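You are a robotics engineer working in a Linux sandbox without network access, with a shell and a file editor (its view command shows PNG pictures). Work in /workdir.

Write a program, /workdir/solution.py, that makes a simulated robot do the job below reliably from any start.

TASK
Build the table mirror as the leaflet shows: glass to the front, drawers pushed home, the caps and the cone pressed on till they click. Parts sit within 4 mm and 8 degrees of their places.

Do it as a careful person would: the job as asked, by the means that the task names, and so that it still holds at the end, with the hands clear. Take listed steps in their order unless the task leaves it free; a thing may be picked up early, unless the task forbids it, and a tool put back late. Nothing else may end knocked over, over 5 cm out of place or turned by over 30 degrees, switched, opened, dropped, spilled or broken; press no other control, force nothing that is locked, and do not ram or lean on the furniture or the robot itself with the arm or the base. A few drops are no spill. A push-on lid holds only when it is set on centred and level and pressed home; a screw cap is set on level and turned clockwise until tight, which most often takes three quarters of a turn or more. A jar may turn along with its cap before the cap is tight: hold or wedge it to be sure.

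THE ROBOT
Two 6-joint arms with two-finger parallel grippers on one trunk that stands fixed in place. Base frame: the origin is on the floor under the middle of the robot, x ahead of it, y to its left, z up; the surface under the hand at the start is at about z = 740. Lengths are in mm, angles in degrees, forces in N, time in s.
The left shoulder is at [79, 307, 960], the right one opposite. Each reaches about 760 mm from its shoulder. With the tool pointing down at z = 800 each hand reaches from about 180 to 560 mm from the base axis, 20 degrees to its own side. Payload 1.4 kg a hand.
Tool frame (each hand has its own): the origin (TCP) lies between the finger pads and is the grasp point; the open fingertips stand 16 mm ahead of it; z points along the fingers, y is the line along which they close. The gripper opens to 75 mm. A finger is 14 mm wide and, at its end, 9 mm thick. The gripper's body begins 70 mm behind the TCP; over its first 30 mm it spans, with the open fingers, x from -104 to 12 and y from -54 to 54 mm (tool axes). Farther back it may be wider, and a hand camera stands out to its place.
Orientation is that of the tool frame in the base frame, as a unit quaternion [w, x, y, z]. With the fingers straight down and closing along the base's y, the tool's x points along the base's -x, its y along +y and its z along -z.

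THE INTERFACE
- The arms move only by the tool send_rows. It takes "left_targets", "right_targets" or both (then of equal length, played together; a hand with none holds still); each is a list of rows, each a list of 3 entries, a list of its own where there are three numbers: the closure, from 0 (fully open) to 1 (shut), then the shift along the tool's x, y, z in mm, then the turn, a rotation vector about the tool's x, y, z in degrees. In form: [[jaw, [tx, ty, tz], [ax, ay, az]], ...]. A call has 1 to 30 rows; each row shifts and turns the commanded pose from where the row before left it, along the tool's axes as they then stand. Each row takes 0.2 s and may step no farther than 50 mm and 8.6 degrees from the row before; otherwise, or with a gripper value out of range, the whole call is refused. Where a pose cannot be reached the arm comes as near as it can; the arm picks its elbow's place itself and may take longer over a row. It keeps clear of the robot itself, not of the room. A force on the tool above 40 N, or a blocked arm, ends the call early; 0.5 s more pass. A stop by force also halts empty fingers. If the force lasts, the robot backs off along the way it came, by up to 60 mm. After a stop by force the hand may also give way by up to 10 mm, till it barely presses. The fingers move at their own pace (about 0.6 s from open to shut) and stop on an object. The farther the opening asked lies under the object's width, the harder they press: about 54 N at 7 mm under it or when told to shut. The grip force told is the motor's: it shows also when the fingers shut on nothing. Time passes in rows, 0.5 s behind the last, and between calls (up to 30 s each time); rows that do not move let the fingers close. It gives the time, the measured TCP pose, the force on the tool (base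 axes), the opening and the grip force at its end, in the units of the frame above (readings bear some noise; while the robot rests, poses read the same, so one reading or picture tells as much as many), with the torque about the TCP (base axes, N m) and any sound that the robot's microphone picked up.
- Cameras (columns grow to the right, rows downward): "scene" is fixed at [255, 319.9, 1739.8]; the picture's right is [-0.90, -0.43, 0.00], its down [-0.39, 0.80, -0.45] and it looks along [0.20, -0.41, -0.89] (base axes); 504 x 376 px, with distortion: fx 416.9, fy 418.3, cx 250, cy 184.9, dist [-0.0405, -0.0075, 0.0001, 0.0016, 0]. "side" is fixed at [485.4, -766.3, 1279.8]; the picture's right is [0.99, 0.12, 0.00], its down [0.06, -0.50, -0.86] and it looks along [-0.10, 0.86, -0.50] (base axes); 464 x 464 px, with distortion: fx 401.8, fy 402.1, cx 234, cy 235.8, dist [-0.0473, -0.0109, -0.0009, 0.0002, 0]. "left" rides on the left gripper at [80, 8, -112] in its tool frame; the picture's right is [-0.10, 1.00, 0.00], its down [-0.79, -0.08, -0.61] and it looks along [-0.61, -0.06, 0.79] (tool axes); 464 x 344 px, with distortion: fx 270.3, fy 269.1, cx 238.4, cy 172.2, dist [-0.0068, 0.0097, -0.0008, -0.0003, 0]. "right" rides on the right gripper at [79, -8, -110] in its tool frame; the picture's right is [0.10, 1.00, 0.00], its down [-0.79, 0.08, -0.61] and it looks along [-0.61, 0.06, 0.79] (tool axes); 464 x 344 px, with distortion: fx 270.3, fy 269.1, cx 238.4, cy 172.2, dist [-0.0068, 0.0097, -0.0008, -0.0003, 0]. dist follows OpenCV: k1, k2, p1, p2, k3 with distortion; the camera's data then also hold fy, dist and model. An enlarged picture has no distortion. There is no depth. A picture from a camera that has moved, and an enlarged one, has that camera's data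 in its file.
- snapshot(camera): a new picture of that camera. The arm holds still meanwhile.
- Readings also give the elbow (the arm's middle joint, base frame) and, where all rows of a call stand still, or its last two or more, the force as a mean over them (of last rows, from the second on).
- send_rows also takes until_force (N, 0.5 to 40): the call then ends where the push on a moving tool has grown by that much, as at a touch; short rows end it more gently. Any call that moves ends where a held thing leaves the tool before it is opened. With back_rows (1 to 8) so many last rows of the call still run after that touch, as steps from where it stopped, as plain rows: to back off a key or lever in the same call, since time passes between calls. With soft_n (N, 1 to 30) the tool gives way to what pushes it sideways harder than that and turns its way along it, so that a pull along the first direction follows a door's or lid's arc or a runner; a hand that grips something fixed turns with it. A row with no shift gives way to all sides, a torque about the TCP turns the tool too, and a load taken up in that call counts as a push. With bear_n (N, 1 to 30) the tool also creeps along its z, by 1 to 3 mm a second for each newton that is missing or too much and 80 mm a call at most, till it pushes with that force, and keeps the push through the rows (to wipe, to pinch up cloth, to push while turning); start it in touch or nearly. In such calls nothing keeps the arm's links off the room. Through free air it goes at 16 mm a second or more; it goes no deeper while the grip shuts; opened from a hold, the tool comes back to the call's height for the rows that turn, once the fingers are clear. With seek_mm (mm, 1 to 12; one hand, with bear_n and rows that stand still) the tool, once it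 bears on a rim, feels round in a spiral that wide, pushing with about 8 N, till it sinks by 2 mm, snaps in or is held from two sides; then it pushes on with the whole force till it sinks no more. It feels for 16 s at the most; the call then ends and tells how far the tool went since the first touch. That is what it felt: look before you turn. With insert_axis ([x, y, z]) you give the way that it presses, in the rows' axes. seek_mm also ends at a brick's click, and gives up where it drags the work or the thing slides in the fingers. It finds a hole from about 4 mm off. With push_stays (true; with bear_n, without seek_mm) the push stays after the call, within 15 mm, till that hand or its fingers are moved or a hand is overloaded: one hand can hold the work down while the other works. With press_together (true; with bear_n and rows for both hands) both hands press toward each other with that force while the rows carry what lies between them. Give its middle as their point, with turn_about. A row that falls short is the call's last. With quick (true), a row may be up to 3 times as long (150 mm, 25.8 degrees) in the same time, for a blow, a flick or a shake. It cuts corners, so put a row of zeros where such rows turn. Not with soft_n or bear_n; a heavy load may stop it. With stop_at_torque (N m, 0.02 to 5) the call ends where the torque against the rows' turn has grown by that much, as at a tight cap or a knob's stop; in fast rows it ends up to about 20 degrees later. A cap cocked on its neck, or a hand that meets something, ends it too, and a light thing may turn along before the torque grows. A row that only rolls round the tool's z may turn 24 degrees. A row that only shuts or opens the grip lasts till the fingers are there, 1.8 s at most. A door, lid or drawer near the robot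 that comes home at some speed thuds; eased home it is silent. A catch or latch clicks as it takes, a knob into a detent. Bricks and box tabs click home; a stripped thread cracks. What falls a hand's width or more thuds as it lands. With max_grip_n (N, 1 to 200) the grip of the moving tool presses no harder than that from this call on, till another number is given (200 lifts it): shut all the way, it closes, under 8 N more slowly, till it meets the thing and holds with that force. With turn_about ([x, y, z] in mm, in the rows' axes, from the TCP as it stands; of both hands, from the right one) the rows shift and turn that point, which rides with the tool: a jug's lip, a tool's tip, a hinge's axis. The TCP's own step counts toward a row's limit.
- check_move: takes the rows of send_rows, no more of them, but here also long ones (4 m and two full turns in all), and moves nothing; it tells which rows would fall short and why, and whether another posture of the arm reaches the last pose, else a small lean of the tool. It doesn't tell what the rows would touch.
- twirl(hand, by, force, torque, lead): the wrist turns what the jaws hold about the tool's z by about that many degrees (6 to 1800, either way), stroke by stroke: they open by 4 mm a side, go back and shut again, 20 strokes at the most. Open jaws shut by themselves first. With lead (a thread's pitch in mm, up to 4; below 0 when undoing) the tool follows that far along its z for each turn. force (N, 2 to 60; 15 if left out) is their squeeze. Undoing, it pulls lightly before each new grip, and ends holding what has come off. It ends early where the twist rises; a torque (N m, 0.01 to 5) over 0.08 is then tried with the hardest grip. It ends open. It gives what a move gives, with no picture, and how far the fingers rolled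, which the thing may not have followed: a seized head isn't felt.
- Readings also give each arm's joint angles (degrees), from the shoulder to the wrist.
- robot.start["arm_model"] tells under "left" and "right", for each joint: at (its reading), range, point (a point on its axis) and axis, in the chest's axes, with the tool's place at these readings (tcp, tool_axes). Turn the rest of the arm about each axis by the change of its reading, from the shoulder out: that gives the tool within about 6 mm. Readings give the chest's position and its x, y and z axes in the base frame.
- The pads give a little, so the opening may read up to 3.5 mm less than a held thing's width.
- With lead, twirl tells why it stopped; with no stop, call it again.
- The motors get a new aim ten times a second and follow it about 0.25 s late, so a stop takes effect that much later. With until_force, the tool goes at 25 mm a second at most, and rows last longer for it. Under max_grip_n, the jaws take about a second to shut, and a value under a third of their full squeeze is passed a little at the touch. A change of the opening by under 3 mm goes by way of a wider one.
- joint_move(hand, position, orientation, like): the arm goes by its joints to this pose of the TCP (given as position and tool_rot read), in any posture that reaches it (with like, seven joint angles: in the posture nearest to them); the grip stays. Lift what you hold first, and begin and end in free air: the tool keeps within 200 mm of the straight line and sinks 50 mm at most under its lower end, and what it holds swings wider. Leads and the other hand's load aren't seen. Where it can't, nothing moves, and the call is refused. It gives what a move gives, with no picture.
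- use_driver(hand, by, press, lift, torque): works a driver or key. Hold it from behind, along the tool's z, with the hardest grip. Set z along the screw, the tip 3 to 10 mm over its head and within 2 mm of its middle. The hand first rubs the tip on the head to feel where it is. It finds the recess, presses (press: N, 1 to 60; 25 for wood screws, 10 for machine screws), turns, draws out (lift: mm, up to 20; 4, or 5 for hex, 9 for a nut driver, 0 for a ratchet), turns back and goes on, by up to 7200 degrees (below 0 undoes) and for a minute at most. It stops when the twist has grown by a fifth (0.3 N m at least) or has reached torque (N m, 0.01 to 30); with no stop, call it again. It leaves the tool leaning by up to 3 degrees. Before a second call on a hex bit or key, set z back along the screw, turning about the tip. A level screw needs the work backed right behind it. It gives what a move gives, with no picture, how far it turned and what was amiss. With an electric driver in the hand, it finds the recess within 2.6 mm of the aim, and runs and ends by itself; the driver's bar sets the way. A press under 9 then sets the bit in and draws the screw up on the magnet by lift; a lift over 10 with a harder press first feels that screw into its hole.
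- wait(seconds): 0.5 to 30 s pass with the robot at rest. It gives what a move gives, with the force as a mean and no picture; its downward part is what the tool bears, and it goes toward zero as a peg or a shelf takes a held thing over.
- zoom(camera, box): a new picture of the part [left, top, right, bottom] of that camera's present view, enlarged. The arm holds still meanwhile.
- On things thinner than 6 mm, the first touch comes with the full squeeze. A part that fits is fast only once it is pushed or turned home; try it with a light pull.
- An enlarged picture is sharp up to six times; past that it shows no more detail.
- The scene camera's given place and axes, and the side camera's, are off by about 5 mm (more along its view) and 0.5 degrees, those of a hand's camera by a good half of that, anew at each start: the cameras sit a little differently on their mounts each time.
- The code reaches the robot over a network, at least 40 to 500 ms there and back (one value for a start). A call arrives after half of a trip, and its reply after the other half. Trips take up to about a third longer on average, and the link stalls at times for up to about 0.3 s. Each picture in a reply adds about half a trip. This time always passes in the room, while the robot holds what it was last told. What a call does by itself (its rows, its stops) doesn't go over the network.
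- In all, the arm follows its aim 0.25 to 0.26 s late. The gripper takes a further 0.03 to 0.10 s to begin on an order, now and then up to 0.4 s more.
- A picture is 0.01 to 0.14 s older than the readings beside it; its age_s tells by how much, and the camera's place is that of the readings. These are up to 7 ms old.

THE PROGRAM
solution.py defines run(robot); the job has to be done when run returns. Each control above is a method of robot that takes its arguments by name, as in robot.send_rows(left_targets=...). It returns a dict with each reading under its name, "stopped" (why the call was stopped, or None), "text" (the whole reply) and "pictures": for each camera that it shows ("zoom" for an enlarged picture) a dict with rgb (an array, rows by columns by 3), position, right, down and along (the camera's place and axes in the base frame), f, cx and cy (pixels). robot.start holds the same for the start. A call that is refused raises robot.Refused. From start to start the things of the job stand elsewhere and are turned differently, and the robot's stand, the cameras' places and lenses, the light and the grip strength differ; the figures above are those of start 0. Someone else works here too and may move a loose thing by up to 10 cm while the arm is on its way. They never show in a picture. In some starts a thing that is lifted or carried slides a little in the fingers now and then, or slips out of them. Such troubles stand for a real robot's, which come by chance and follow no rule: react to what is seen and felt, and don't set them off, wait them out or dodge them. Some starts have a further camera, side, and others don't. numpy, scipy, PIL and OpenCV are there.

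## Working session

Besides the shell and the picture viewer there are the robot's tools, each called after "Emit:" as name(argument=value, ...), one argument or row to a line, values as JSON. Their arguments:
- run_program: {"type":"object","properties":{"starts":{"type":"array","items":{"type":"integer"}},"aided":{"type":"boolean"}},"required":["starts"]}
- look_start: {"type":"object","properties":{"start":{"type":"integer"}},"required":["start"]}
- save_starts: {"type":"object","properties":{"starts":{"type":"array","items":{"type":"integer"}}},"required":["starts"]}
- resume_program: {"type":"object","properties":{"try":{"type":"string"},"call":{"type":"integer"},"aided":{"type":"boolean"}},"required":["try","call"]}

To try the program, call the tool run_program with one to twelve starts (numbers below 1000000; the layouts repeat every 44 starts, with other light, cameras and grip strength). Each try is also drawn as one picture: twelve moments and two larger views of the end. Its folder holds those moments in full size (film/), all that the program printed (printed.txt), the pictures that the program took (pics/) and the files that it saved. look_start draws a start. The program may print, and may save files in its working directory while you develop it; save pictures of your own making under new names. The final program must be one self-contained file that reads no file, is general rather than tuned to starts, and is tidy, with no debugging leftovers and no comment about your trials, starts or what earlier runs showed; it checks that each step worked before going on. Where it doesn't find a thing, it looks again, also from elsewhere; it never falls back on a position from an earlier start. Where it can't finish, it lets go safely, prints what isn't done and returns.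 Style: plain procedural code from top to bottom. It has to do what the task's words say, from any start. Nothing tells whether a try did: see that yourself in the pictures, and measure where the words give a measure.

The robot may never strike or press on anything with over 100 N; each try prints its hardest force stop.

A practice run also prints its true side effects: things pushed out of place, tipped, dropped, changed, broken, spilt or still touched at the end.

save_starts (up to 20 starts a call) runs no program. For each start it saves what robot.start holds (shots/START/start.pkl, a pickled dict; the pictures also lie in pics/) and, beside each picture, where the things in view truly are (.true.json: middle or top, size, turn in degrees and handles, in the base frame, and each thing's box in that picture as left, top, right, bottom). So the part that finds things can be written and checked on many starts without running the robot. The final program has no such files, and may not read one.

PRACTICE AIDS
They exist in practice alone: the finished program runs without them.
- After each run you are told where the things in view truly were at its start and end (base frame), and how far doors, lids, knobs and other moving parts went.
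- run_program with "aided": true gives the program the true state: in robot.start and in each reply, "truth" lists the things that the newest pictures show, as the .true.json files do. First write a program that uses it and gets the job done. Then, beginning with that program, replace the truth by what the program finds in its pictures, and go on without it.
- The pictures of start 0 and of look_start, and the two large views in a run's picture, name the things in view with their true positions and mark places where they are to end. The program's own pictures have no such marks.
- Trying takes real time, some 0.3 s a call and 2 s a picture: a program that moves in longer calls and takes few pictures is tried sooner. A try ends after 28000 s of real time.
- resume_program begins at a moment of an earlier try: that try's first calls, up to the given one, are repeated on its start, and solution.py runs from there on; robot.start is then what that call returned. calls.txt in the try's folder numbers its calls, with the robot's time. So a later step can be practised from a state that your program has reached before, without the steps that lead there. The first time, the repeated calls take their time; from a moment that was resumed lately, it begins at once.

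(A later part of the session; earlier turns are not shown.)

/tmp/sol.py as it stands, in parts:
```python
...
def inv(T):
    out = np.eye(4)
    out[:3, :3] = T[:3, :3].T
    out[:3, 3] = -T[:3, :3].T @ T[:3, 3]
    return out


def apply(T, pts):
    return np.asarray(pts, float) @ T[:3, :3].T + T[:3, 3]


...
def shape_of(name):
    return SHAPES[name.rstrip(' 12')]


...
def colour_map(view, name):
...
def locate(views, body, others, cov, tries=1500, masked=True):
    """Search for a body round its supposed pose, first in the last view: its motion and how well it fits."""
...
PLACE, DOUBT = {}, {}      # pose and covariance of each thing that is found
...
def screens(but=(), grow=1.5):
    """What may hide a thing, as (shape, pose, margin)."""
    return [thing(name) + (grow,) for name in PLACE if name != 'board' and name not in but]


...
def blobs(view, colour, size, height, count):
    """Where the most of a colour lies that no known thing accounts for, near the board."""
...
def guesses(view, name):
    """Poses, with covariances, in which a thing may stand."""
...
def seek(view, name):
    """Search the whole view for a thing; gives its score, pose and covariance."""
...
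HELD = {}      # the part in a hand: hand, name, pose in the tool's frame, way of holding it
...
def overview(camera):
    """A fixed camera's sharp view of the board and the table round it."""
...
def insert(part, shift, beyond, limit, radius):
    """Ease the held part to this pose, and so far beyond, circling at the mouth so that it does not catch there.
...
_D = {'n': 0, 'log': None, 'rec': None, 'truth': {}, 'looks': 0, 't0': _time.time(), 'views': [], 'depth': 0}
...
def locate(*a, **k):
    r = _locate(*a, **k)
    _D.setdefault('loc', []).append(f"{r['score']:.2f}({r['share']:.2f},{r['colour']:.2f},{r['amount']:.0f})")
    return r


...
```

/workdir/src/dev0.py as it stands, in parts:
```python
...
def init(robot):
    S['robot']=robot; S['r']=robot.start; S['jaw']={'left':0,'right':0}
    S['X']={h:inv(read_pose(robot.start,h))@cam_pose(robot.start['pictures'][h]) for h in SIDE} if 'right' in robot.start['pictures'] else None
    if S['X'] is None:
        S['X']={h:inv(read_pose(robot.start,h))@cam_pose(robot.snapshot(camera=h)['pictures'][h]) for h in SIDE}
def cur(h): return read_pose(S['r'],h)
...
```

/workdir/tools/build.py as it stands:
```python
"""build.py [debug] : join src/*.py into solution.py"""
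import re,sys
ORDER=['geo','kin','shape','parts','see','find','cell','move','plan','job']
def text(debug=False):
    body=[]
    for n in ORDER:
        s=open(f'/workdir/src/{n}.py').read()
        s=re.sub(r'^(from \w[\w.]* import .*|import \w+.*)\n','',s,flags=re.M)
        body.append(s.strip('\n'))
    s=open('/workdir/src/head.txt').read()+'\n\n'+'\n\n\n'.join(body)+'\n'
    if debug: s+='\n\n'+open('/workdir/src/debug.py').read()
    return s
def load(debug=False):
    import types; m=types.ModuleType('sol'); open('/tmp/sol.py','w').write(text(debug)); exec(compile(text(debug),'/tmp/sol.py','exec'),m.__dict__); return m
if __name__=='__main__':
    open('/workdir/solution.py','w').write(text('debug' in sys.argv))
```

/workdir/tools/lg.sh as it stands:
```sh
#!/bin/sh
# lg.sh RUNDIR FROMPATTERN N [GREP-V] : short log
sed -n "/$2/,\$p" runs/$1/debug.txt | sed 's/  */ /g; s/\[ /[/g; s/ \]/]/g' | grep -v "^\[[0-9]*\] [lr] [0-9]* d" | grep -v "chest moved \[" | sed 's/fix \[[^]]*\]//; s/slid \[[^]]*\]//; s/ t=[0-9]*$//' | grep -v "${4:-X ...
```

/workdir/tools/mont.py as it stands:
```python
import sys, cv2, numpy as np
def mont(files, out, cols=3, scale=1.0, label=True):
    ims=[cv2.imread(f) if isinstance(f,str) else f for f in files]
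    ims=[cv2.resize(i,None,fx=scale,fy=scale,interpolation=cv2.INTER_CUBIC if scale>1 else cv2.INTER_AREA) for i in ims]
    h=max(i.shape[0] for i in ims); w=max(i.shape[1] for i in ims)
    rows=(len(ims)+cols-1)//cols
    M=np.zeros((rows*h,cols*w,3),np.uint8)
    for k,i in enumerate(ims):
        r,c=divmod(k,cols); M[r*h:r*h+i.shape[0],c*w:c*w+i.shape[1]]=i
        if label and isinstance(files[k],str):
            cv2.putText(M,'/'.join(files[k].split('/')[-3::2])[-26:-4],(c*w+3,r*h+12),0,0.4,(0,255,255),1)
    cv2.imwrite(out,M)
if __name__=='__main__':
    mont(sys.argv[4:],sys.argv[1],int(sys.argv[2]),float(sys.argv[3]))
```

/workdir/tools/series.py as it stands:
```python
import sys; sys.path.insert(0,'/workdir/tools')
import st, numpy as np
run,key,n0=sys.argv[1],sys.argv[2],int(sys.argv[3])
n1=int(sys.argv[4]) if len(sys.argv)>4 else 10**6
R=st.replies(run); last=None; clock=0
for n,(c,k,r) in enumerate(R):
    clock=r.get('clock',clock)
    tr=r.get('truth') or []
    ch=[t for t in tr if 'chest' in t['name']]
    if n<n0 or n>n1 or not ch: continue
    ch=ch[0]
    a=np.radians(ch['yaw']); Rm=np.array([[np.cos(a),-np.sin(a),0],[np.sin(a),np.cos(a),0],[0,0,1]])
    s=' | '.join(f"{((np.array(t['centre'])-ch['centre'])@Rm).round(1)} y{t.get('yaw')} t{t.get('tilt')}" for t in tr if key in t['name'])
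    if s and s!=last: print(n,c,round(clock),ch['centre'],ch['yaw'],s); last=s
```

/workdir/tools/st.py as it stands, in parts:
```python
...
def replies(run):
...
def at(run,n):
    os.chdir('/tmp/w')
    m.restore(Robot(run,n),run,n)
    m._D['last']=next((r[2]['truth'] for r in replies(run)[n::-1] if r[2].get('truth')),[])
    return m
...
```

View /workdir/v/a.png

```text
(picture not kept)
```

```bash
cd /workdir; cat src/see.py src/shape.py
```

```text
from shape import *
from scipy.linalg import block_diag


# ---------------------------------------------------------------- pictures and outline matching

def make_view(pic):
    """A picture without distortion, as a view."""
    rgb = np.ascontiguousarray(pic['rgb'])
    K = np.array([[pic['f'], 0, pic['cx']], [0, pic.get('fy', pic['f']), pic['cy']], [0, 0, 1.0]])
    if pic.get('dist') is not None:
        maps = cv2.initUndistortRectifyMap(K, np.array(pic['dist'], float), None, K, rgb.shape[1::-1], cv2.CV_32F)
        rgb = cv2.remap(rgb, *maps, cv2.INTER_LINEAR, borderMode=cv2.BORDER_REPLICATE)
    u, _, vt = np.linalg.svd(np.c_[pic['right'], pic['down'], pic['along']])
    told = shifted(np.eye(4), pic['position'])
    told[:3, :3] = u @ vt
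    return view_of(rgb, K, told)


def view_of(rgb, K, told):
    """A picture with its camera and its gradients."""
    tone = cv2.GaussianBlur(np.log(rgb.astype(np.float32) + 25), (0, 0), 0.8)
    tone = 2.0 * tone - tone.mean(axis=2, keepdims=True)
    gx, gy = (cv2.Sobel(tone, cv2.CV_32F, *d, scale=1 / 8) for d in ((1, 0), (0, 1)))
    floor = max(0.006, 2.5 * float(np.median(np.sqrt((gx * gx + gy * gy).mean(axis=2)))))
    return {'rgb': rgb, 'K': K, 'told': told, 'cam': told, 'gx': gx, 'gy': gy, 'floor': floor,
            'size': np.array(rgb.shape[1::-1])}


def project(view, pts):
    c = apply(inv(view['cam']), pts)
    depth = np.maximum(c[..., 2], 1.0)
    return c[..., :2] / depth[..., None] * np.diag(view['K'])[:2] + view['K'][:2, 2], depth


def at_height(view, uv, z):
    """Where the rays through the pixels meet a level plane."""
    rays = np.c_[(uv - view['K'][:2, 2]) / np.diag(view['K'])[:2], np.ones(len(uv))] @ view['cam'][:3, :3].T
    eye = view['cam'][:3, 3]
    return eye + rays * ((z - eye[2]) / np.minimum(rays[:, 2], -0.05))[:, None]


def in_picture(view, uv, border=3):
    return ((uv >= border) & (uv <= view['size'] - 1 - border)).all(axis=-1)


def unhidden(view, pts, own, others):
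    eye = view['cam'][:3, 3]
    keep = np.arange(len(pts))
    for (shape, T), grow in [(o, -0.25) for o in own] + [(o[:2], o[2]) for o in others]:
        keep = keep[~hidden_by(shape, T, eye, pts[keep], grow)]
    return keep


def outline(view, things, others=(), spacing=4.0, border=3):
    """Points on the edges of (shape, pose) things that the view shows: place, direction, weight, thing."""
    parts = []
    for k, (shape, T) in enumerate(things):
        sight = unit(apply(inv(T), view['cam'][:3, 3]) - shape['edge'])
        a, b = np.sum(sight * shape['n1'], axis=1), np.sum(sight * shape['n2'], axis=1)
        rim = a * b < 0
        i = np.flatnonzero(rim | (shape['sharp'] & (np.minimum(a, b) > 0.1)))
        pts, way = apply(T, shape['edge'][i]), shape['way'][i] @ T[:3, :3].T
        uv, depth = project(view, pts)
        span = np.linalg.norm(project(view, pts + way)[0] - uv, axis=1) * shape['length'][i]
        span[~in_picture(view, uv, border) | (depth < 20)] = 0
        chosen = np.diff(np.cumsum(np.minimum(span / spacing, 1)) // 1, prepend=0) > 0
        weight = np.where(rim[i], 1.0, 0.5) * np.clip(span / spacing, 1, 3)
        parts.append(np.c_[pts, way, weight, np.full(len(i), k)][chosen])
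    rows = np.vstack(parts)
    rows = rows[unhidden(view, rows[:, :3], things, others)]
    return rows[:, :3], rows[:, 3:6], rows[:, 6], rows[:, 7].astype(int)


def edge_normals(view, pts, way):
    uv = project(view, pts)[0]
    t = unit(project(view, pts + 0.1 * way)[0] - uv)
    return uv, np.c_[-t[:, 1], t[:, 0]]


def edge_strength(view, gx, gy, nx, ny):
    """How clearly there is an edge across the normal, and the raw gradient."""
    across = np.sqrt(np.mean((gx * nx + gy * ny) ** 2, axis=-1))
    along = np.sqrt(np.mean((gy * nx - gx * ny) ** 2, axis=-1))
    g = np.maximum(across - 1.5 * along, 0)
    return g / (g + 2 * view['floor']), across


def edges_near(view, uv, normal, reach):
    """Offsets (px) and strengths of the edges met along each normal."""
    steps = np.arange(-reach - 1, reach + 2, dtype=np.float32)
    side = np.c_[normal[:, 1], -normal[:, 0]]
    gx = gy = 0
    for s in (-1.5, 0, 1.5):
        at = ((uv + s * side)[:, None] + steps[None, :, None] * normal[:, None]).astype(np.float32)
        gx = gx + cv2.remap(view['gx'], at, None, cv2.INTER_LINEAR) / 3
        gy = gy + cv2.remap(view['gy'], at, None, cv2.INTER_LINEAR) / 3
    strength, g = edge_strength(view, gx, gy, normal[:, 0, None, None], normal[:, 1, None, None])
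    a, b, c = g[:, :-2], g[:, 1:-1], g[:, 2:]
    peak = (b > a) & (b >= c) & (strength[:, 1:-1] > 0.2)
    offset = steps[1:-1] + np.where(peak, 0.5 * (a - c) / np.minimum(a - 2 * b + c, -1e-9), 0)
    return offset, np.where(peak, strength[:, 1:-1], 0)


def best_edges(offset, strength, expected, sigma):
    like = strength ** 2 * np.exp(-0.5 * ((offset - expected[:, None]) / sigma[:, None]) ** 2)
    i, j = np.arange(len(like)), like.argmax(axis=1)
    return offset[i, j], strength[i, j], like[i, j]


def pixel_slopes(view, pts, normal, pivot):
    """Pixels along the normals for each mm of shift and each degree of turn about the pivot."""
    R = view['cam'][:3, :3]
    c = (pts - view['cam'][:3, 3]) @ R
    n = normal * np.diag(view['K'])[:2]
    d = (np.c_[n, -np.sum(n * c[:, :2], axis=1) / c[:, 2]] / c[:, 2:]) @ R.T
    return np.c_[d, np.radians(np.cross(pts - pivot, d))]


def motion(x, pivot):
    return pose(pivot + x[:3], x[3:]) @ pose(-pivot)


def as_vector(M, pivot):
    return np.r_[apply(M, pivot) - pivot, rotvec(M)]


def adjust(views, bodies, slacks, others, pivot, cov, start=None, blur=(3, 2, 1.4, 1.1)):
    """Lay the edges of bodies, each a list of (shape, pose) things, on those in the views of one camera.

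    The bodies share one motion about the pivot (covariance cov: the camera's error), and each has one of
    its own about its middle (covariances slacks); start holds first guesses of these motions.
    Gives the motions and their covariances, and each thing's amount of edges in view and matched share.
    """
    prior = block_diag(*[np.linalg.inv(c) for c in [cov] + list(slacks)])
    pivots = np.array([pivot] + [middle_of(*body[0]) for body in bodies])
    body_of = np.repeat(np.arange(len(bodies)), [len(body) for body in bodies]) + 1
    moves = list(start or [np.eye(4)] * len(pivots))
    info, share, amount = prior, np.zeros(len(body_of)), np.zeros(len(body_of))
    for sigma in blur:
        now = [thing for body, M in zip(bodies, moves[1:]) for thing in moved(moves[0] @ M, body)]
        centres = np.array([apply(M, p) for M, p in zip(moves, pivots)])
        rows = []
        for view in views:
            pts, way, weight, owner = outline(view, now, others)
            if len(pts):
                uv, normal = edge_normals(view, pts, way)
                J = np.zeros((len(pts), len(pivots), 6))
                J[:, 0] = pixel_slopes(view, pts, normal, centres[0])
                J[np.arange(len(pts)), body_of[owner]] = pixel_slopes(
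                    view, pts, normal, apply(moves[0], centres[body_of[owner]]))
                noise = np.hypot(0.9, 0.25 * view['K'][0, 0] / project(view, pts)[1])
                rows.append((J.reshape(len(pts), -1), weight, owner, noise)
                            + edges_near(view, uv, normal, int(3 * sigma * noise.max()) + 3))
        if not rows:
            break
        widest = max(row[4].shape[1] for row in rows)
        rows = [row[:4] + tuple(np.pad(a, ((0, 0), (0, widest - a.shape[1]))) for a in row[4:]) for row in rows]
        J, weight, owner, noise, offset, strength = (np.concatenate(x) for x in zip(*rows))
        x0 = np.concatenate([as_vector(M, p) for M, p in zip(moves, pivots)])
        x = np.zeros(len(x0))
        for _ in range(4):
            found, clear, like = best_edges(offset, strength, J @ x, sigma * noise)
            w = 0.25 * weight * like / noise ** 2
            info = prior + J.T @ (w[:, None] * J)
            x = np.linalg.solve(info, J.T @ (w * found) - prior @ x0)
        moves = [motion(d, p) @ M for d, p, M in zip(x.reshape(-1, 6), centres, moves)]
        fits = np.minimum(clear / 0.5, 1) * np.exp(-0.5 * ((found - J @ x) / (1.3 * noise)) ** 2)
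        amount = np.bincount(owner, weight, len(body_of))
        share = np.bincount(owner, weight * fits, len(body_of)) / np.maximum(amount, 1e-6)
    full = np.linalg.inv(info)
    return {'moves': moves, 'covs': [full[i:i + 6, i:i + 6] for i in range(0, len(full), 6)],
            'share': share, 'amount': amount}


def spread(*sigmas):
    return np.diag(np.square(np.array(sigmas, float)))


def cov_about(cov, T, point):
    """A covariance of motions in the frame T, as one in base axes about the point."""
    J = block_diag(T[:3, :3], T[:3, :3])
    J[:3, 3:] = np.radians(np.cross(T[:3, :3].T, point - T[:3, 3])).T
    return J @ cov @ J.T


EXACT = spread(*[0.001] * 6)


# ---------------------------------------------------------------- coarse search by edges and colours

# log(red / green), log(blue / green) and their spreads
COLOURS = {'white': (0.03, -0.05, 0.05, 0.06), 'felt': (-0.11, -0.16, 0.06, 0.07), 'gold': (0.21, -0.52, 0.12, 0.2),
           'yellow': (0.16, -0.72, 0.11, 0.2), 'blue': (-0.52, 0.28, 0.22, 0.14), 'green': (-0.5, -0.18, 0.16, 0.11),
           'pink': (0.52, 0.14, 0.2, 0.13), 'purple': (0.19, 0.46, 0.12, 0.22), 'rose': (0.3, 0.05, 0.12, 0.08),
           'wood': (0.18, -0.28, 0.08, 0.1), 'black': (0.0, 0.0, 0.12, 0.16)}
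DIRECTIONS = 8
LAYER = {name: DIRECTIONS + i for i, name in enumerate(COLOURS)}


def chroma(rgb):
    """log(red / green), log(blue / green) and the light; in the dark the cameras overstate the first two."""
    tone = np.log(cv2.GaussianBlur(rgb.astype(np.float32), (0, 0), 0.7) + 4)
    light = tone.max(axis=2)
    boost = 1 + 0.45 * np.clip(4.3 - light, 0, 1.3)
    return (tone[..., 0] - tone[..., 1]) / boost, (tone[..., 2] - tone[..., 1]) / boost, light


def colour_map(view, name):
    if 'chroma' not in view:
        view['chroma'] = chroma(view['rgb'])
    a, b, light = view['chroma']
    a0, b0, sa, sb = COLOURS[name]
    cast = view.get('cast', (0, 0))
    like = np.exp(-0.5 * (((a - a0 - cast[0]) / sa) ** 2 + ((b - b0 - cast[1]) / sb) ** 2) ** 2 / 3)
    if name == 'black':
        return np.maximum(like * np.clip((4.6 - light) / 0.4, 0, 1), light < 3.3).astype(np.float32)
    dark = (4.1 if name == 'white' else 3.5) - 0.6 * view.get('shaded', False)
    glare = 0.0 if name == 'felt' else 0.5 * (view['rgb'].min(axis=2) > 232)
    return np.maximum(like * np.clip((light - dark) / 0.4, 0, 1), glare).astype(np.float32)


def score_layers(view, soft, masked):
    """Edge strength by direction and likeness to each colour, softened; a rim and the mask say nothing."""
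    if 'layers' not in view:
        xx, xy, yy = ((a * b).mean(axis=2) for a, b in ((view['gx'],) * 2, (view['gx'], view['gy']), (view['gy'],) * 2))
        edges = []
        for a in np.arange(DIRECTIONS) * np.pi / DIRECTIONS:
            c, s = float(np.cos(a)), float(np.sin(a))
            across = np.maximum(xx * c * c + 2 * xy * c * s + yy * s * s, 0)
            g = np.maximum(np.sqrt(across) - 1.5 * np.sqrt(np.maximum(xx + yy - across, 0)), 0)
            edges.append(g * g / (g * g + 4 * view['floor'] ** 2))
        view['layers'] = {0: edges + [colour_map(view, name) for name in COLOURS]}
    if (soft, masked) not in view['layers']:
        disc = cv2.getStructuringElement(cv2.MORPH_ELLIPSE, (2 * int(soft * 0.7) + 1,) * 2)
        layers = [cv2.GaussianBlur(cv2.dilate(m, disc) if i < DIRECTIONS else m, (0, 0), 0.6 * soft)
                  for i, m in enumerate(view['layers'][0])]
        layers = np.pad(np.array(layers, np.float32), ((0, 0), (1, 1), (1, 1)), constant_values=0.3)
        if masked and 'mask' in view:
            layers[:, 1:-1, 1:-1][:, view['mask']] = 0.3
        view['layers'][soft, masked] = layers
    return view['layers'][soft, masked]


def skin_points(view, things, others, count, border=2):
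    """Up to count points on each thing's visible skin, with their colours' layers and their things."""
    rows = []
    for k, (shape, T) in enumerate(things):
        sight = unit(apply(inv(T), view['cam'][:3, 3]) - shape['skin'])
        pts = apply(T, shape['skin'])
        uv, depth = project(view, pts)
        facing = np.sum(sight * shape['skin_normal'], axis=1) > 0.2
        i = np.flatnonzero(facing & in_picture(view, uv, border) & (depth > 20))
        i = i[np.isin(shape['skin_colour'][i], list(LAYER))]
        for colour in np.unique(shape['skin_colour'][i]):
            j = i[shape['skin_colour'][i] == colour]
            j = j[::int(np.sqrt(len(i) * len(j)) / count) + 1]
            rows.append(np.c_[pts[j], np.full(len(j), LAYER[colour]), np.full(len(j), k)])
    rows = np.vstack(rows + [np.zeros((0, 5))])
    rows = rows[unhidden(view, rows[:, :3], things, others)]
    return rows[:, :3], rows[:, 3].astype(int), rows[:, 4].astype(int)


def search(view, things, others, pivot, cov, tries=3000, masked=True, keep=3):
    """The best few (score, motion) for the things, drawn at random with covariance cov.

    They are then improved step by step; with keep 0 the best draw is given as it is.
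    """
    rng = np.random.default_rng(1)
    root = np.linalg.cholesky(cov)
    pts, way, weight, _ = outline(view, things, others, 6.0, -30)
    skin, colour, _ = skin_points(view, things, others, 60, -30)
    if len(pts) < 6:
        return []
    thin, lean = slice(None, None, len(pts) // 260 + 1), slice(None, None, len(skin) // 140 + 1)
    pts, way, weight, skin, colour = pts[thin], way[thin], weight[thin], skin[lean], colour[lean]
    normal = edge_normals(view, pts, way)[1]
    layer = np.r_[np.round(np.arctan2(normal[:, 1], normal[:, 0]) / np.pi * DIRECTIONS).astype(int) % DIRECTIONS, colour]
    slopes = pixel_slopes(view, pts, normal, pivot) @ root
    sight = slopes.T @ slopes / len(pts)
    weight = np.r_[0.6 * weight / weight.sum(), np.full(len(skin), 0.4 / max(len(skin), 1))].astype(np.float32)
    pts = (np.vstack([pts, skin]) - pivot).astype(np.float32)
    back, (width, height), K = inv(view['cam']), view['size'], view['K'].astype(np.float32)

    def scores(z, soft):
        layers = score_layers(view, soft, masked)
        x = z @ root.T
        R = (back[:3, :3] @ Rotation.from_rotvec(np.radians(x[:, 3:])).as_matrix()).astype(np.float32)
        c = R @ pts.T + apply(back, pivot + x[:, :3]).astype(np.float32)[:, :, None]
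        depth = np.maximum(c[:, 2], 1)
        u = np.clip(c[:, 0] / depth * K[0, 0] + K[0, 2] + 1.5, 0, width + 1).astype(np.int32)
        v = np.clip(c[:, 1] / depth * K[1, 1] + K[1, 2] + 1.5, 0, height + 1).astype(np.int32)
        return layers[layer, v, u] @ weight - 0.003 * np.sum(z * z, axis=1)

    scatter = np.sqrt(np.trace(sight))
    soft = 6.0 if scatter > 16 else 3.0 if scatter > 5 else 1.5
    z = np.vstack([np.zeros((1, 6)), 1.2 * rng.standard_normal((tries, 6))])
    first = scores(z, soft)
    if not keep:
        return [(first.max(), motion(root @ z[first.argmax()], pivot))]
    z = z[np.argsort(-first)[:max(3, tries // 150)]]
    while soft >= 1.5:
        step = np.linalg.cholesky(np.linalg.inv(4 * np.eye(6) + sight / (0.6 * soft) ** 2))
        for shrink in (1.0, 1.0, 0.6, 0.35):
            trial = z[:, None] + shrink * rng.standard_normal((len(z), 30, 6)) @ step.T
            trial[:, 0] = z
            s = scores(trial.reshape(-1, 6), soft).reshape(len(z), -1)
            z, best = trial[np.arange(len(z)), s.argmax(axis=1)], s.max(axis=1)
        order = np.argsort(-best)[:max(3, len(z) * 2 // 3)]
        z, best, soft = z[order], best[order], soft / 2
    chosen = []
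    for i in range(len(z)):
        if all((z[i] - z[j]) @ sight @ (z[i] - z[j]) > 4 for j in chosen):
            chosen.append(i)
    return [(best[i], motion(root @ z[i], pivot)) for i in chosen[:keep]]


def colour_share(view, things, others):
    """How much of the things' visible skin has the colours that it should have."""
    pts, layer, _ = skin_points(view, things, others, 150)
    if len(pts) < 5:
        return 0.0
    u, v = np.round(project(view, pts)[0]).astype(int).T
    like = score_layers(view, 1.5, False)[layer, v + 1, u + 1]
    return float(np.average(like, weights=np.bincount(layer)[layer] ** -0.7))


def locate(views, body, others, cov, tries=1500, masked=True):
    """Search for a body round its supposed pose, first in the last view: its motion and how well it fits."""
    pivot = middle_of(*body[0])
    best = {'move': np.eye(4), 'cov': cov, 'share': 0.0, 'amount': 0.0, 'colour': 0.0, 'score': 0.0}
    for _, M in search(views[-1], body, others, pivot, cov, tries, masked):
        fit = adjust(views, [body], [cov], others, pivot, EXACT, [np.eye(4), M], (2, 1.4, 1.1))
        colour = colour_share(views[-1], moved(fit['moves'][1], body), others)
        share = fit['share'] @ fit['amount'] / max(fit['amount'].sum(), 1)
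        score = share * (0.3 + 0.7 * colour)
        if score > best['score']:
            best = {'move': fit['moves'][1], 'cov': fit['covs'][1], 'share': share, 'amount': fit['amount'].sum(),
                    'colour': colour, 'score': score}
    return best
from geo import *
from scipy.spatial import ConvexHull


# ---------------------------------------------------------------- shapes made of convex solids

def box(xs, ys, zs):
    return np.stack(np.meshgrid(xs, ys, zs, indexing='ij'), axis=-1).reshape(-1, 3).astype(float)


def circle(r, z, at=(0, 0), n=24):
    a = np.arange(n) * 2 * np.pi / n
    r = r * 2 / (1 + np.cos(np.pi / n))
    return np.c_[at[0] + r * np.cos(a), at[1] + r * np.sin(a), np.full(n, float(z))]


def turned(profile, at=(0, 0), n=24):
    return np.vstack([circle(r, z, at, n) for r, z in profile])


def along_y(pts, height=0.0):
    """Lay a shape that was turned about z along y."""
    return np.c_[pts[:, 0], pts[:, 2], pts[:, 1] + height]


def quad(xs, ys, zs):
    return box(xs, ys, zs)[[0, 1, 3, 2]]


def hull_of(pts):
    """Faces (as planes), edges (ends and both face normals) and triangles of a convex solid."""
    hull = ConvexHull(pts)
    edges = []
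    for i, tri in enumerate(hull.simplices):
        for k, j in enumerate(hull.neighbors[i]):
            if j > i and hull.equations[i, :3] @ hull.equations[j, :3] < 0.99999:
                a, b = np.delete(tri, k)
                edges.append((pts[a], pts[b], hull.equations[i, :3], hull.equations[j, :3]))
    return np.unique(hull.equations.round(6), axis=0), edges, hull


def depth_in(shape, pts):
    """Distance of points from each solid of a shape, below 0 inside (a lower bound outside)."""
    planes = shape['planes']
    return np.maximum.reduceat(pts @ planes[:, :3].T + planes[:, 3], shape['first'], axis=1)


def make_shape(solids, lines=(), step=1.5, skin_step=5.0):
    """A shape from (points, colour) solids and lines or loops, given as (points, normal), on their faces."""
    hulls = [hull_of(np.asarray(p, float)) for p, _ in solids]
    shape = {'planes': np.vstack([h[0] for h in hulls]),
             'first': np.cumsum([0] + [len(h[0]) for h in hulls[:-1]]),
             'solids': [p for p, _ in solids], 'corners': np.vstack([p for p, _ in solids]), 'feet': 0.0}
    colours = np.array([c for _, c in solids])
    edges = [e + (k,) for k, h in enumerate(hulls) for e in h[1]]
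    for pts, normal in lines:
        normals = np.broadcast_to(normal, pts.shape)
        edges += [(a, b, n, n, -1) for a, b, n in zip(pts, np.roll(pts, -1, axis=0), normals)][len(pts) == 2:]
    rows = []
    for a, b, n1, n2, owner in edges:
        length = np.linalg.norm(b - a)
        n = max(1, round(length / step))
        rows += [np.r_[a + (b - a) * (i + 0.5) / n, (b - a) / length, n1, n2, owner, length / n] for i in range(n)]
    rows = np.array(rows)
    probes = np.vstack([shape['corners'], rows[rows[:, 12] >= 0, :3]])
    shape['probes'] = probes[np.unique(np.round(probes / 5), axis=0, return_index=True)[1]]
    p, n1, n2, owner = rows[:, :3], rows[:, 6:9], rows[:, 9:12], rows[:, 12].astype(int)
    sharp = (np.sum(n1 * n2, axis=1) < 0.8) | (owner < 0)
    alike = colours[owner][:, None] == colours[None, :]
    covered = [((depth_in(shape, p + 0.2 * d) < 0) & alike).any(axis=1) for d in (n1 - n2, n2 - n1, n1 + n2)]
    seam = sharp & (owner >= 0) & (covered[0] | covered[1]) & ~covered[2]
    shape.update(edge=p[~seam], way=rows[~seam, 3:6], n1=n1[~seam], n2=n2[~seam], sharp=sharp[~seam],
                 length=rows[~seam, 13])
    rng = np.random.default_rng(0)
    skin = []
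    for (pts, colour), (_, _, hull) in zip(solids, hulls):
        tri = np.asarray(pts, float)[hull.simplices]
        area = np.linalg.norm(np.cross(tri[:, 1] - tri[:, 0], tri[:, 2] - tri[:, 0]), axis=1) / 2
        n = int(area.sum() / skin_step ** 2) + 1
        pick = np.searchsorted(np.cumsum(area), (np.arange(n) + 0.5) / n * area.sum())
        mix = rng.dirichlet((1, 1, 1), n)
        skin.append((np.einsum('nk,nkd->nd', mix, tri[pick]), hull.equations[pick, :3], np.full(n, colour)))
    p, normal, colour = (np.concatenate(x) for x in zip(*skin))
    outside = depth_in(shape, p + 0.2 * normal).min(axis=1) > 0
    shape.update(skin=p[outside], skin_normal=normal[outside], skin_colour=colour[outside])
    shape['middle'] = (shape['corners'].min(axis=0) + shape['corners'].max(axis=0)) / 2
    shape['half'] = np.ptp(shape['corners'], axis=0) / 2
    shape['radius'] = np.linalg.norm(shape['corners'] - shape['middle'], axis=1).max()
    return shape


def middle_of(shape, T):
    return apply(T, shape['middle'])


def moved(M, things):
    return [(shape, M @ T) for shape, T in things]


def hidden_by(shape, T, eye, pts, grow):
    """Which points the shape at pose T, grown by some mm, hides from the eye."""
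    back = inv(T)
    eye = apply(back, eye)
    rays = apply(back, pts) - eye
    to_middle = shape['middle'] - eye
    reach = np.clip(rays @ to_middle / np.sum(rays * rays, axis=1), 0, 1)
    near = np.linalg.norm(rays * reach[:, None] - to_middle, axis=1) < shape['radius'] + abs(grow)
    out = np.zeros(len(pts), bool)
    if near.any():
        planes = shape['planes']
        slope = rays[near] @ planes[:, :3].T
        slope[np.abs(slope) < 1e-9] = 1e-9
        t = (grow - planes[:, :3] @ eye - planes[:, 3]) / slope
        enter = np.maximum.reduceat(np.where(slope < 0, t, 0), shape['first'], axis=1)
        leave = np.minimum.reduceat(np.where(slope > 0, t, 1), shape['first'], axis=1)
        out[near] = (np.maximum(enter, 0) < np.minimum(leave, 1)).any(axis=1)
    return out


def distance_to(shape, T, pts, far=40.0):
    """Least distance of the points from the shape at pose T, up to far."""
    local = apply(inv(T), pts)
    local = local[(np.abs(local - shape['middle']) < shape['half'] + far).all(axis=1)]
    return min(far, depth_in(shape, local).min()) if len(local) else far


def distance_between(a, b, far=40.0):
    """Distance between two (shape, pose) things, up to far; below 0 where they overlap."""
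    if np.linalg.norm(middle_of(*a) - middle_of(*b)) > a[0]['radius'] + b[0]['radius'] + far:
        return far
    return min(distance_to(*one, apply(other[1], other[0]['probes']), far) for one, other in ((a, b), (b, a)))
```

```bash
cd /workdir; export OMP_NUM_THREADS=1; grep -n -E "^\[4(69|7[0-5])\]" runs/025_start10/debug.txt | cut -c1-150; python3 - <<'E'
import sys; sys.path.insert(0,'tools')
import st, numpy as np, cv2
R=st.replies('025_start10')
n=next(i for i in range(469,476) if R[i][0]=='snapshot')-1
m=st.at('025_start10',n)
v=m.overview('scene')
print('cap 1' in m.PLACE, m.HELD.keys())
b=m.blobs(v,'white',24,13,8); print(b, m.apply(m.inv(m.PLACE['board']),b))
for T,cov in m.guesses(v,'cap 1'):
    f=m.locate([v],[(m.shape_of('cap 1'),T)],m.screens(['cap 1']),cov,600)
    print(T[:3,3], round(f['score'],2), round(f['share'],2), round(f['colour'],2), f['amount'])
print(v['cast'])
cv2.imwrite('/workdir/v/a.png',cv2.resize((m.colour_map(v,'white')*255).astype(np.uint8),None,fx=1.5,fy=1.5))
E
```

```text
697:[469]   r 0 d0 {'seconds': 1.0} p[458.6 -32.1 996.2] F[0.6 0.9 0.4] gap 0.1 
698:[469] SURVEY t=784
699:[470]   r 23 d[-331.7   18.6  192.8]  p[ 152.2 -362.8  997.4] F[0.4 0.  0.5] gap 46.3 
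700:[475] STOCK missing [] chest est [469.2  57.4 785. ] y-89.8 t0.0 true [463.0, 53.0, 785.0] y-90.0 t0
701:[475] NEXT_STEP t=792
702:[475] BRING cap 2 t=792
703:[475] TAKE cap 2 right pitch 22 w 26.6 cost 0.5 t=792
False dict_keys([])
[[401.9 -81.8 761. ]
 [283.8 286.4 761. ]
 [286.4 241.  761. ]
 [317.2 176.2 761. ]
 [340.9 373.7 761. ]
 [433.5 378.4 761. ]
 [307.3 370.1 761. ]
 [314.2 121.9 761. ]] [[ 146.1  -90.6   14.3]
 [-222.3 -208.2   13.8]
 [-176.9 -205.7   13.9]
 [-112.  -175.    14. ]
 [-309.5 -150.9   13.7]
 [-314.   -58.3   13.8]
 [-305.9 -184.6   13.7]
 [ -57.7 -178.    14. ]]
[401.9 -81.8 748. ] 0.54 0.64 0.79 17.0
[283.8 286.4 740. ] 0.23 0.24 0.94 7.0
[286.4 241.  740. ] 0.24 0.26 0.87 11.0
[317.2 176.2 740. ] 0.07 0.16 0.19 18.0
[340.9 373.7 746. ] 0.02 0.05 0.15 19.0
[433.5 378.4 740. ] 0.02 0.07 0.08 19.0
[307.3 370.1 740. ] 0.01 0.03 0.1 19.0
[314.2 121.9 740. ] 0.05 0.13 0.09 18.0
(0.02199779450893402, 0.014070659875869751)
```

```bash
cd /workdir; export OMP_NUM_THREADS=1; python3 - <<'E'
import sys; sys.path.insert(0,'tools')
import st, numpy as np, cv2
R=st.replies('025_start10')
n=next(i for i in range(469,476) if R[i][0]=='snapshot')-1
m=st.at('025_start10',n)
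v=m.overview('scene')
m._D['loc']=[]
print(m.seek(v,'cap 1')[:2], m._D['loc'])
E
cat runs/025_start10/printed.txt; python3 - <<'E'
import json
for s in (0,):
    for t in json.load(open('/workdir/shots/0/pics/000_scene.true.json')) if __import__('os').path.exists('/workdir/shots/0/pics/000_scene.true.json') else []: print(t)
E
ls shots/0 shots/0/pics
```

```text
(np.float64(0.674751920224397), array([[  1. ,   0. ,   0. , 281.9],
       [ -0. ,   1. ,  -0. , 279.8],
       [ -0. ,   0. ,   1. , 740. ],
       [  0. ,   0. ,   0. ,   1. ]])) ['0.59(0.67,0.82,17)', '0.47(0.48,0.98,10)', '0.67(0.68,0.99,8)', '0.07(0.16,0.19,18)', '0.00(0.00,0.00,0)']
Trouble: the green drawer has left the fingers
Trouble: the pink drawer is not seen where it was
Trouble: the dish has left the fingers
Trouble: the cap 1 has left the fingers
Trouble: the cap 1 is not seen where it was
Trouble: the fingers did not close on the cap 1
Not done: cap 1
time_s
things
shots/0:
pics
start.pkl

shots/0/pics:
000_left.json
000_left.png
000_left.true.json
000_right.json
000_right.png
000_right.true.json
000_scene.json
000_scene.png
000_scene.true.json
000_side.json
000_side.png
000_side.true.json
```

```bash
cd /workdir; export OMP_NUM_THREADS=1; sh tools/lg.sh 025_start12 "TAKE mirror" 200 | grep -E "TAKE|MEASURE|STUCK|WENT|TROUBLE|ACROSS|lag|CENTRE|held" | head -60; python3 tools/series.py 025_start12 round 330 450
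```

```text
[321] TAKE mirror right pitch 30 w 9.8 cost 6.2
[336] held mirror  inchest [5. 15.6 231.3] r[0.8 0.4 0.4] err [-0.6 0.5 -1.7] ttilt 1
[340] held mirror  inchest [0.1 25.9 183.2] r[0.2 -0.2 0.2] err [-0.5 0.4 -1.8] ttilt 1
[341] ACROSS l 0.79(0.84,0.91,452) 0.68(0.71,0.93,326) held mirror by [0.8 -0.2 2.2 -0.6 -0.7 -0.2] inchest [0.4 26.1 185.4] r[-0.4 -0.9 -0.] err [-0.1 0.6 0.4] ttilt 1
[345] held mirror  inchest [0.3 26.6 172.2] r[-0.1 -0.2 0.2] err [-0.2 1.1 1.2] ttilt 0
[346] ACROSS l 0.81(0.85,0.93,445) 0.72(0.76,0.93,351) held mirror by [-0.3 -0.5 -1. -0.2 -0.2 -0.1] inchest [-0. 26.2 171.3] r[-0.2 -0.3 0.1] err [-0.6 0.7 0.3] ttilt 0
[347] lag [-0.1 -1.6 -5.8]
[347] STUCK mirror []
[351] held mirror  inchest [0.9 28.8 182.] r[1. 0.2 0.1] err [-1.3 0.9 1.] ttilt 1
[352] ACROSS l 0.82(0.86,0.93,456) 0.68(0.73,0.90,325) held mirror by [0.9 -0.5 0.4 -0.5 -0.3 -0.3] inchest [1.7 28.5 182.4] r[0.6 -0.1 -0.1] err [-0.5 0.7 1.4] ttilt 1
[356] held mirror  inchest [0.8 25.8 173.6] r[-0.1 -0.1 0.] err [-0.9 1.1 1.6] ttilt 0
[357] ACROSS l 0.79(0.84,0.92,452) 0.70(0.74,0.92,345) held mirror by [-0.1 -0.4 -0.8 -0.3 -0.1 -0.] inchest [0.7 25.5 172.8] r[-0.4 -0.1 0.] err [-1.1 0.8 0.8] ttilt 0
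[358] lag [3.6 -1.6 -5.2]
[358] STUCK mirror []
[362] held mirror  inchest [-2.3 27.5 183.] r[0.7 0.5 0.3] err [-0.7 1.4 1.] ttilt 1
[363] ACROSS l 0.82(0.86,0.93,455) 0.70(0.74,0.91,329) held mirror by [0.5 -0.7 -0.2 -0.6 0. -0.4] inchest [-1.8 27.2 182.8] r[0.1 0.6 -0.] err [-0.2 1.1 0.8] ttilt 1
[367] held mirror  inchest [1.8 24.6 173.3] r[0.3 0.1 0.1] err [-0.1 0.9 1.3] ttilt 1
[368] ACROSS l 0.81(0.85,0.92,449) 0.70(0.74,0.93,346) held mirror by [-0.1 -0.4 -0.8 -0.3 -0.4 0.] inchest [1.5 24.4 172.6] r[-0. -0.3 0.2] err [-0.4 0.7 0.6] ttilt 1
[372] held mirror  inchest [1.3 26.5 177.6] r[0.5 -0.1 0.2] err [-0.3 0.9 0.6] ttilt 1
[373] ACROSS l 0.80(0.84,0.93,464) 0.71(0.75,0.92,340) held mirror by [0.2 -0.4 0.2 -0.6 -0. -0.2] inchest [1.5 26.4 177.8] r[-0.1 -0.1 -0.] err [-0.1 0.8 0.8] ttilt 1
[374] lag [-0.5 -0.8 1.2]
[375] lag [-0.9 -1.1 2.5]
[376] lag [-0.8 -0.5 -1.4]
[376] WENT_IN mirror []
[383] MEASURE mirror True 0.70(0.75,0.90,457) off [4.8 1. -1.2] inchest [4.8 27.5 136.5] r[-0.2 0.2 0.1] err [0.2 1.3 -0.5] ttilt 0
[386] MEASURE mirror True 0.65(0.69,0.91,456) off [3. -1.4 0.3] inchest [3. 25.1 138.] r[0. 0.3 0.6] err [-1.9 -1.1 1.] ttilt 0
[390] MEASURE mirror True 0.70(0.73,0.93,472) off [4.9 0.5 0.7] inchest [4.9 27. 138.4] r[-0.1 -0.3 -0.4] err [0.3 0.8 1.4] ttilt 0
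[390] TROUBLE not well seated: mirror
[398] CENTRE_MIRROR
[398] TAKE mirror right pitch 30 w 9.8 cost 0.5
[412] MEASURE mirror True 0.68(0.73,0.90,465) off [1.6 -1.1 1.4] inchest [1.6 25.4 139.1] r[0.5 -0. -0.2] err [0.1 -0.3 2.1] ttilt 0
[415] MEASURE mirror True 0.66(0.72,0.88,411) off [1. 0.2 0.2] inchest [1. 26.7 137.9] r[0.2 -0.1 -0.3] err [-0.5 1.1 0.9] ttilt 0
[418] MEASURE mirror True 0.66(0.71,0.89,459) off [1.5 -0. 0.9] inchest [1.5 26.5 138.6] r[0. -0.4 -0.6] err [-0.1 0.8 1.6] ttilt 0
[418] TROUBLE not well seated: mirror
[426] CENTRE_MIRROR
[426] TAKE mirror right pitch 30 w 9.8 cost 0.3
[440] MEASURE mirror True 0.68(0.73,0.91,464) off [1.2 -1. 1.5] inchest [1.2 25.5 139.2] r[0.5 -0.2 0.] err [0.6 0. 2.2] ttilt 0
[440] TAKE cap 1 right pitch -5 w 26.6 cost 3.0
[452] held cap 1  inchest [75. 24.7 220.6] r[0.4 0.4 0.4] err [0.2 0.2 0.6] ttilt 0
[456] held cap 1  inchest [75.5 25.4 172.2] r[-0.2 0.3 -0.6] err [0.6 1.2 1.2] ttilt 1
[457] ACROSS l 0.77(0.81,0.93,141) 0.86(0.96,0.85,25) held cap 1 by [-0.2 0.1 -0.4 0. -0. -0.] inchest [75.3 25.5 171.8] r[-0.2 0.3 -0.6] err [0.3 1.3 0.8] ttilt 1
[461] held cap 1  inchest [74.5 27.3 164.7] r[0.2 0.2 -0.2] err [-0.1 1.1 0.7] ttilt 1
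[462] ACROSS l 0.79(0.82,0.94,134) 0.75(0.88,0.79,25) held cap 1 by [-0.4 0.2 -0.4 0.1 -0.1 0.] inchest [74.1 27.4 164.4] r[0.3 0.1 -0.2] err [-0.5 1.3 0.4] ttilt 1
[463] lag [-0.2 -0. -0.3]
[464] lag [1. -0.8 -3.8]
[464] WENT_IN cap 1 ['snap']
[469] MEASURE cap 1 True 0.76(0.90,0.77,151) off [-0.2 -0.1 3.4] inchest [73.7 26.3 153.7] r[-0.5 0.9 0.] err [0.3 0.3 2.7] ttilt 0
[469] TAKE cap 2 right pitch 22 w 26.6 cost 0.7
[482] held cap 2  inchest [-66.3 22.1 216.8] r[-1.9 0.5 134.8] err [-2.2 3.3 -0.2] ttilt 1
[486] held cap 2  inchest [-72.9 25.7 171.1] r[-0.5 0. 134.8] err [-1.8 1.4 -0.9] ttilt 1
[487] ACROSS l 0.68(0.81,0.76,383) 0.61(0.86,0.58,25) held cap 2 by [0.6 -0.2 1. 0.1 0.1 -0.] inchest [-72.3 25.4 172.1] r[-0.3 0. 134.8] err [-1.2 1.2 0.1] ttilt 1
[491] held cap 2  inchest [-74.1 26.3 163.7] r[-0.1 -0. 135.1] err [-0.9 1.4 -0.3] ttilt 2
[492] ACROSS l 0.74(0.83,0.84,372) 0.57(0.79,0.61,24) held cap 2 by [0.1 0.2 0.5 0. 0.1 -0.] inchest [-74. 26.5 164.2] r[0. -0. 135.1] err [-0.7 1.6 0.2] ttilt 2
[493] lag [1.5 -2.2 -5.7]
[493] STUCK cap 2 []
[497] held cap 2  inchest [-76.3 26.9 171.6] r[0.2 0.2 135.5] err [-0.7 1.7 0.6] ttilt 2
[498] ACROSS l 0.67(0.82,0.74,376) 0.53(0.78,0.56,28) held cap 2 by [0.1 -0.2 -0.1 0. 0. -0.] inchest [-76.3 26.7 171.5] r[0.2 0.2 135.5] err [-0.7 1.5 0.5] ttilt 2
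[502] held cap 2  inchest [-74. 24.5 163.1] r[-0.7 0.5 135.] err [-0.8 0.8 0.1] ttilt 1
[503] ACROSS l 0.74(0.83,0.85,372) 0.53(0.76,0.57,26) held cap 2 by [-0. 0. 0. 0. 0.1 -0.] inchest [-74. 24.5 163.1] r[-0.6 0.4 135.] err [-0.8 0.8 0.1] ttilt 1
[507] held cap 2  inchest [-73.5 26. 163.3] r[-0.4 -0.1 134.7] err [-0.2 1.4 0.3] ttilt 2
330 send_rows 567 [477.0, -106.0, 785.0] -100.0 [158.7 188.4  27. ] y-90.0 t0
331 send_rows 568 [477.0, -106.0, 785.0] -100.0 [159.  186.4  29. ] y-90.0 t12
332 send_rows 570 [477.0, -106.0, 785.0] -100.0 [158.9 181.4  43. ] y-90.0 t15
333 send_rows 573 [477.0, -106.0, 785.0] -100.0 [  5.4  15.2 196. ] y-99.0 t1
337 send_rows 580 [477.0, -106.0, 785.0] -100.0 [  0.6  25.5 148. ] y-100.0 t1
342 send_rows 584 [477.0, -106.0, 785.0] -100.0 [  0.4  26.5 134. ] y-100.0 t0
343 snapshot 584 [477.0, -106.0, 785.0] -100.0 [  0.6  25.5 134. ] y-100.0 t0
347 send_rows 592 [477.0, -106.0, 785.0] -100.0 [  0.9  29.6 133. ] y-100.0 t2
348 send_rows 593 [477.0, -106.0, 785.0] -100.0 [  2.2  27.8 144. ] y-100.0 t1
353 send_rows 597 [477.0, -106.0, 785.0] -100.0 [  1.7  24.7 135. ] y-100.0 t0
358 send_rows 605 [477.0, -106.0, 785.0] -100.0 [ -4.1  28.7 132. ] y-100.0 t2
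359 send_rows 607 [477.0, -106.0, 785.0] -100.0 [ -1.6  26.1 145. ] y-100.0 t1
364 send_rows 611 [477.0, -106.0, 785.0] -100.0 [  1.9  23.7 135. ] y-100.0 t1
369 send_rows 615 [477.0, -106.0, 785.0] -100.0 [  1.6  25.7 140. ] y-100.0 t1
374 send_rows 623 [477.0, -106.0, 785.0] -100.0 [  5.3  27.3 123. ] y-100.0 t1
375 send_rows 625 [477.0, -106.0, 785.0] -100.0 [  5.3  27.3 108. ] y-100.0 t0
376 send_rows 627 [477.0, -106.0, 785.0] -100.0 [  5.3  27.3 100. ] y-100.0 t1
378 send_rows 629 [477.0, -106.0, 785.0] -100.0 [  4.5  26.2 100. ] y-100.0 t0
406 send_rows 678 [477.0, -106.0, 785.0] -100.0 [  5.7  25.4 100. ] y-100.0 t0
407 send_rows 680 [477.0, -106.0, 785.0] -100.0 [  1.6  25.7 100. ] y-100.0 t0
436 send_rows 725 [477.0, -106.0, 785.0] -100.0 [  0.6  25.5 100. ] y-100.0 t0
```

```bash
cd /workdir; cat src/kin.py; cat tools/ed.py; cat tools/build.py
```

```text
from geo import *


# ---------------------------------------------------------------- arm kinematics

SIDE, OTHER = {'left': 1.0, 'right': -1.0}, {'left': 'right', 'right': 'left'}
BASE_X, BASE_Y, BASE_Z, SHOULDER_OUT = 60.0, 300.0, 960.0, 20.0
UPPER_ARM, FOREARM, WRIST_LINK = 264.0, (245.0, 60.0), 74.0
WRIST_IN_TOOL = np.array([-44.0, 0.0, -166.3])
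JOINT_LOW = np.array([-148.0, -88.0, 23.0, -88.0, 2.0, -118.0])
JOINT_HIGH = np.array([173.0, 118.0, 175.0, 88.0, 178.0, 118.0])
TOOL_AT_REST = np.diag([-1.0, 1.0, -1.0])
PARKED = np.array([-35.0, -25.0, 120.0, 85.0, 90.0, 0.0])


def links(hand, q):
    """Frames of the six links, each at its joint, and then the tool's."""
    s = SIDE[hand]
    T1 = pose((BASE_X, s * BASE_Y, BASE_Z), (0, 0, -s * q[0]))
    T2 = T1 @ pose((SHOULDER_OUT, 0, 0), (0, q[1], 0))
    T3 = T2 @ pose((0, 0, UPPER_ARM), (0, q[2] - 90, 0))
    T4 = T3 @ pose((FOREARM[0], 0, FOREARM[1]), (0, q[3] - 90, 0))
    T5 = T4 @ pose((0, 0, -WRIST_LINK), (s * (q[4] - 90), 0, 0))
    T6 = T5 @ pose(turn=(0, 0, s * q[5]))
    return [T1, T2, T3, T4, T5, T6, T6 @ pose(turn=(0, 180, 0)) @ pose(-WRIST_IN_TOOL)]


def forward(hand, q):
    return links(hand, q)[-1]


def inverse(hand, T):
    """Joint angles for a tool pose, or for an array of them; out of reach, the elbow's is past its limit."""
    s = SIDE[hand]
    x, y, z = np.moveaxis(T[..., :3, :3] @ WRIST_IN_TOOL + T[..., :3, 3] - (BASE_X, s * BASE_Y, BASE_Z), -1, 0)
    az = np.arctan2(y, x)
    M = T[..., :3, :3] @ TOOL_AT_REST
    ahead = np.cos(az) * M[..., 0, 2] + np.sin(az) * M[..., 1, 2]
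    aside = np.cos(az)[..., None] * M[..., 1, :] - np.sin(az)[..., None] * M[..., 0, :]
    pitch = np.arctan2(ahead, M[..., 2, 2])
    lean = -np.arcsin(np.clip(aside[..., 2], -1, 1))
    spin = np.arctan2(aside[..., 0], aside[..., 1])
    r = np.hypot(x, y) + WRIST_LINK * np.sin(pitch) - SHOULDER_OUT
    h = z + WRIST_LINK * np.cos(pitch)
    fore = np.hypot(*FOREARM)
    c = (r * r + h * h - UPPER_ARM ** 2 - fore ** 2) / (2 * UPPER_ARM * fore)
    bend = np.arccos(np.clip(c, -1, 1)) - 2 * np.maximum(c - 1, 0)
    q2 = np.arctan2(r, h) - np.arctan2(fore * np.sin(bend), UPPER_ARM + fore * np.cos(bend))
    q3 = bend + np.arctan2(FOREARM[1], FOREARM[0])
    q4 = wrap(pitch - q2 - q3 + np.pi, 2 * np.pi)
    return np.degrees(np.stack([-s * az, q2, q3, q4, np.pi / 2 + s * lean, s * spin], axis=-1))


def margin_of(q):
    """Degrees from the nearest joint limit."""
    return np.minimum(q - JOINT_LOW, JOINT_HIGH - q).min(axis=-1)
"""sub(file, old, new): exact single replacement in src/"""
def sub(f, old, new):
    p=f'/workdir/src/{f}.py'; s=open(p).read()
    assert s.count(old)==1, (f, s.count(old), old[:70])
    open(p,'w').write(s.replace(old,new))
def between(f, a, b, new):
    p=f'/workdir/src/{f}.py'; s=open(p).read()
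    i=s.index(a); j=s.index(b,i+1) if b else len(s)
    open(p,'w').write(s[:i]+new+s[j:])
"""build.py [debug] : join src/*.py into solution.py"""
import re,sys
ORDER=['geo','kin','shape','parts','see','find','cell','move','plan','job']
def text(debug=False):
    body=[]
    for n in ORDER:
        s=open(f'/workdir/src/{n}.py').read()
        s=re.sub(r'^(from \w[\w.]* import .*|import \w+.*)\n','',s,flags=re.M)
        body.append(s.strip('\n'))
    s=open('/workdir/src/head.txt').read()+'\n\n'+'\n\n\n'.join(body)+'\n'
    if debug: s+='\n\n'+open('/workdir/src/debug.py').read()
    return s
def load(debug=False):
    import types; m=types.ModuleType('sol'); open('/tmp/sol.py','w').write(text(debug)); exec(compile(text(debug),'/tmp/sol.py','exec'),m.__dict__); return m
if __name__=='__main__':
    open('/workdir/solution.py','w').write(text('debug' in sys.argv))
```

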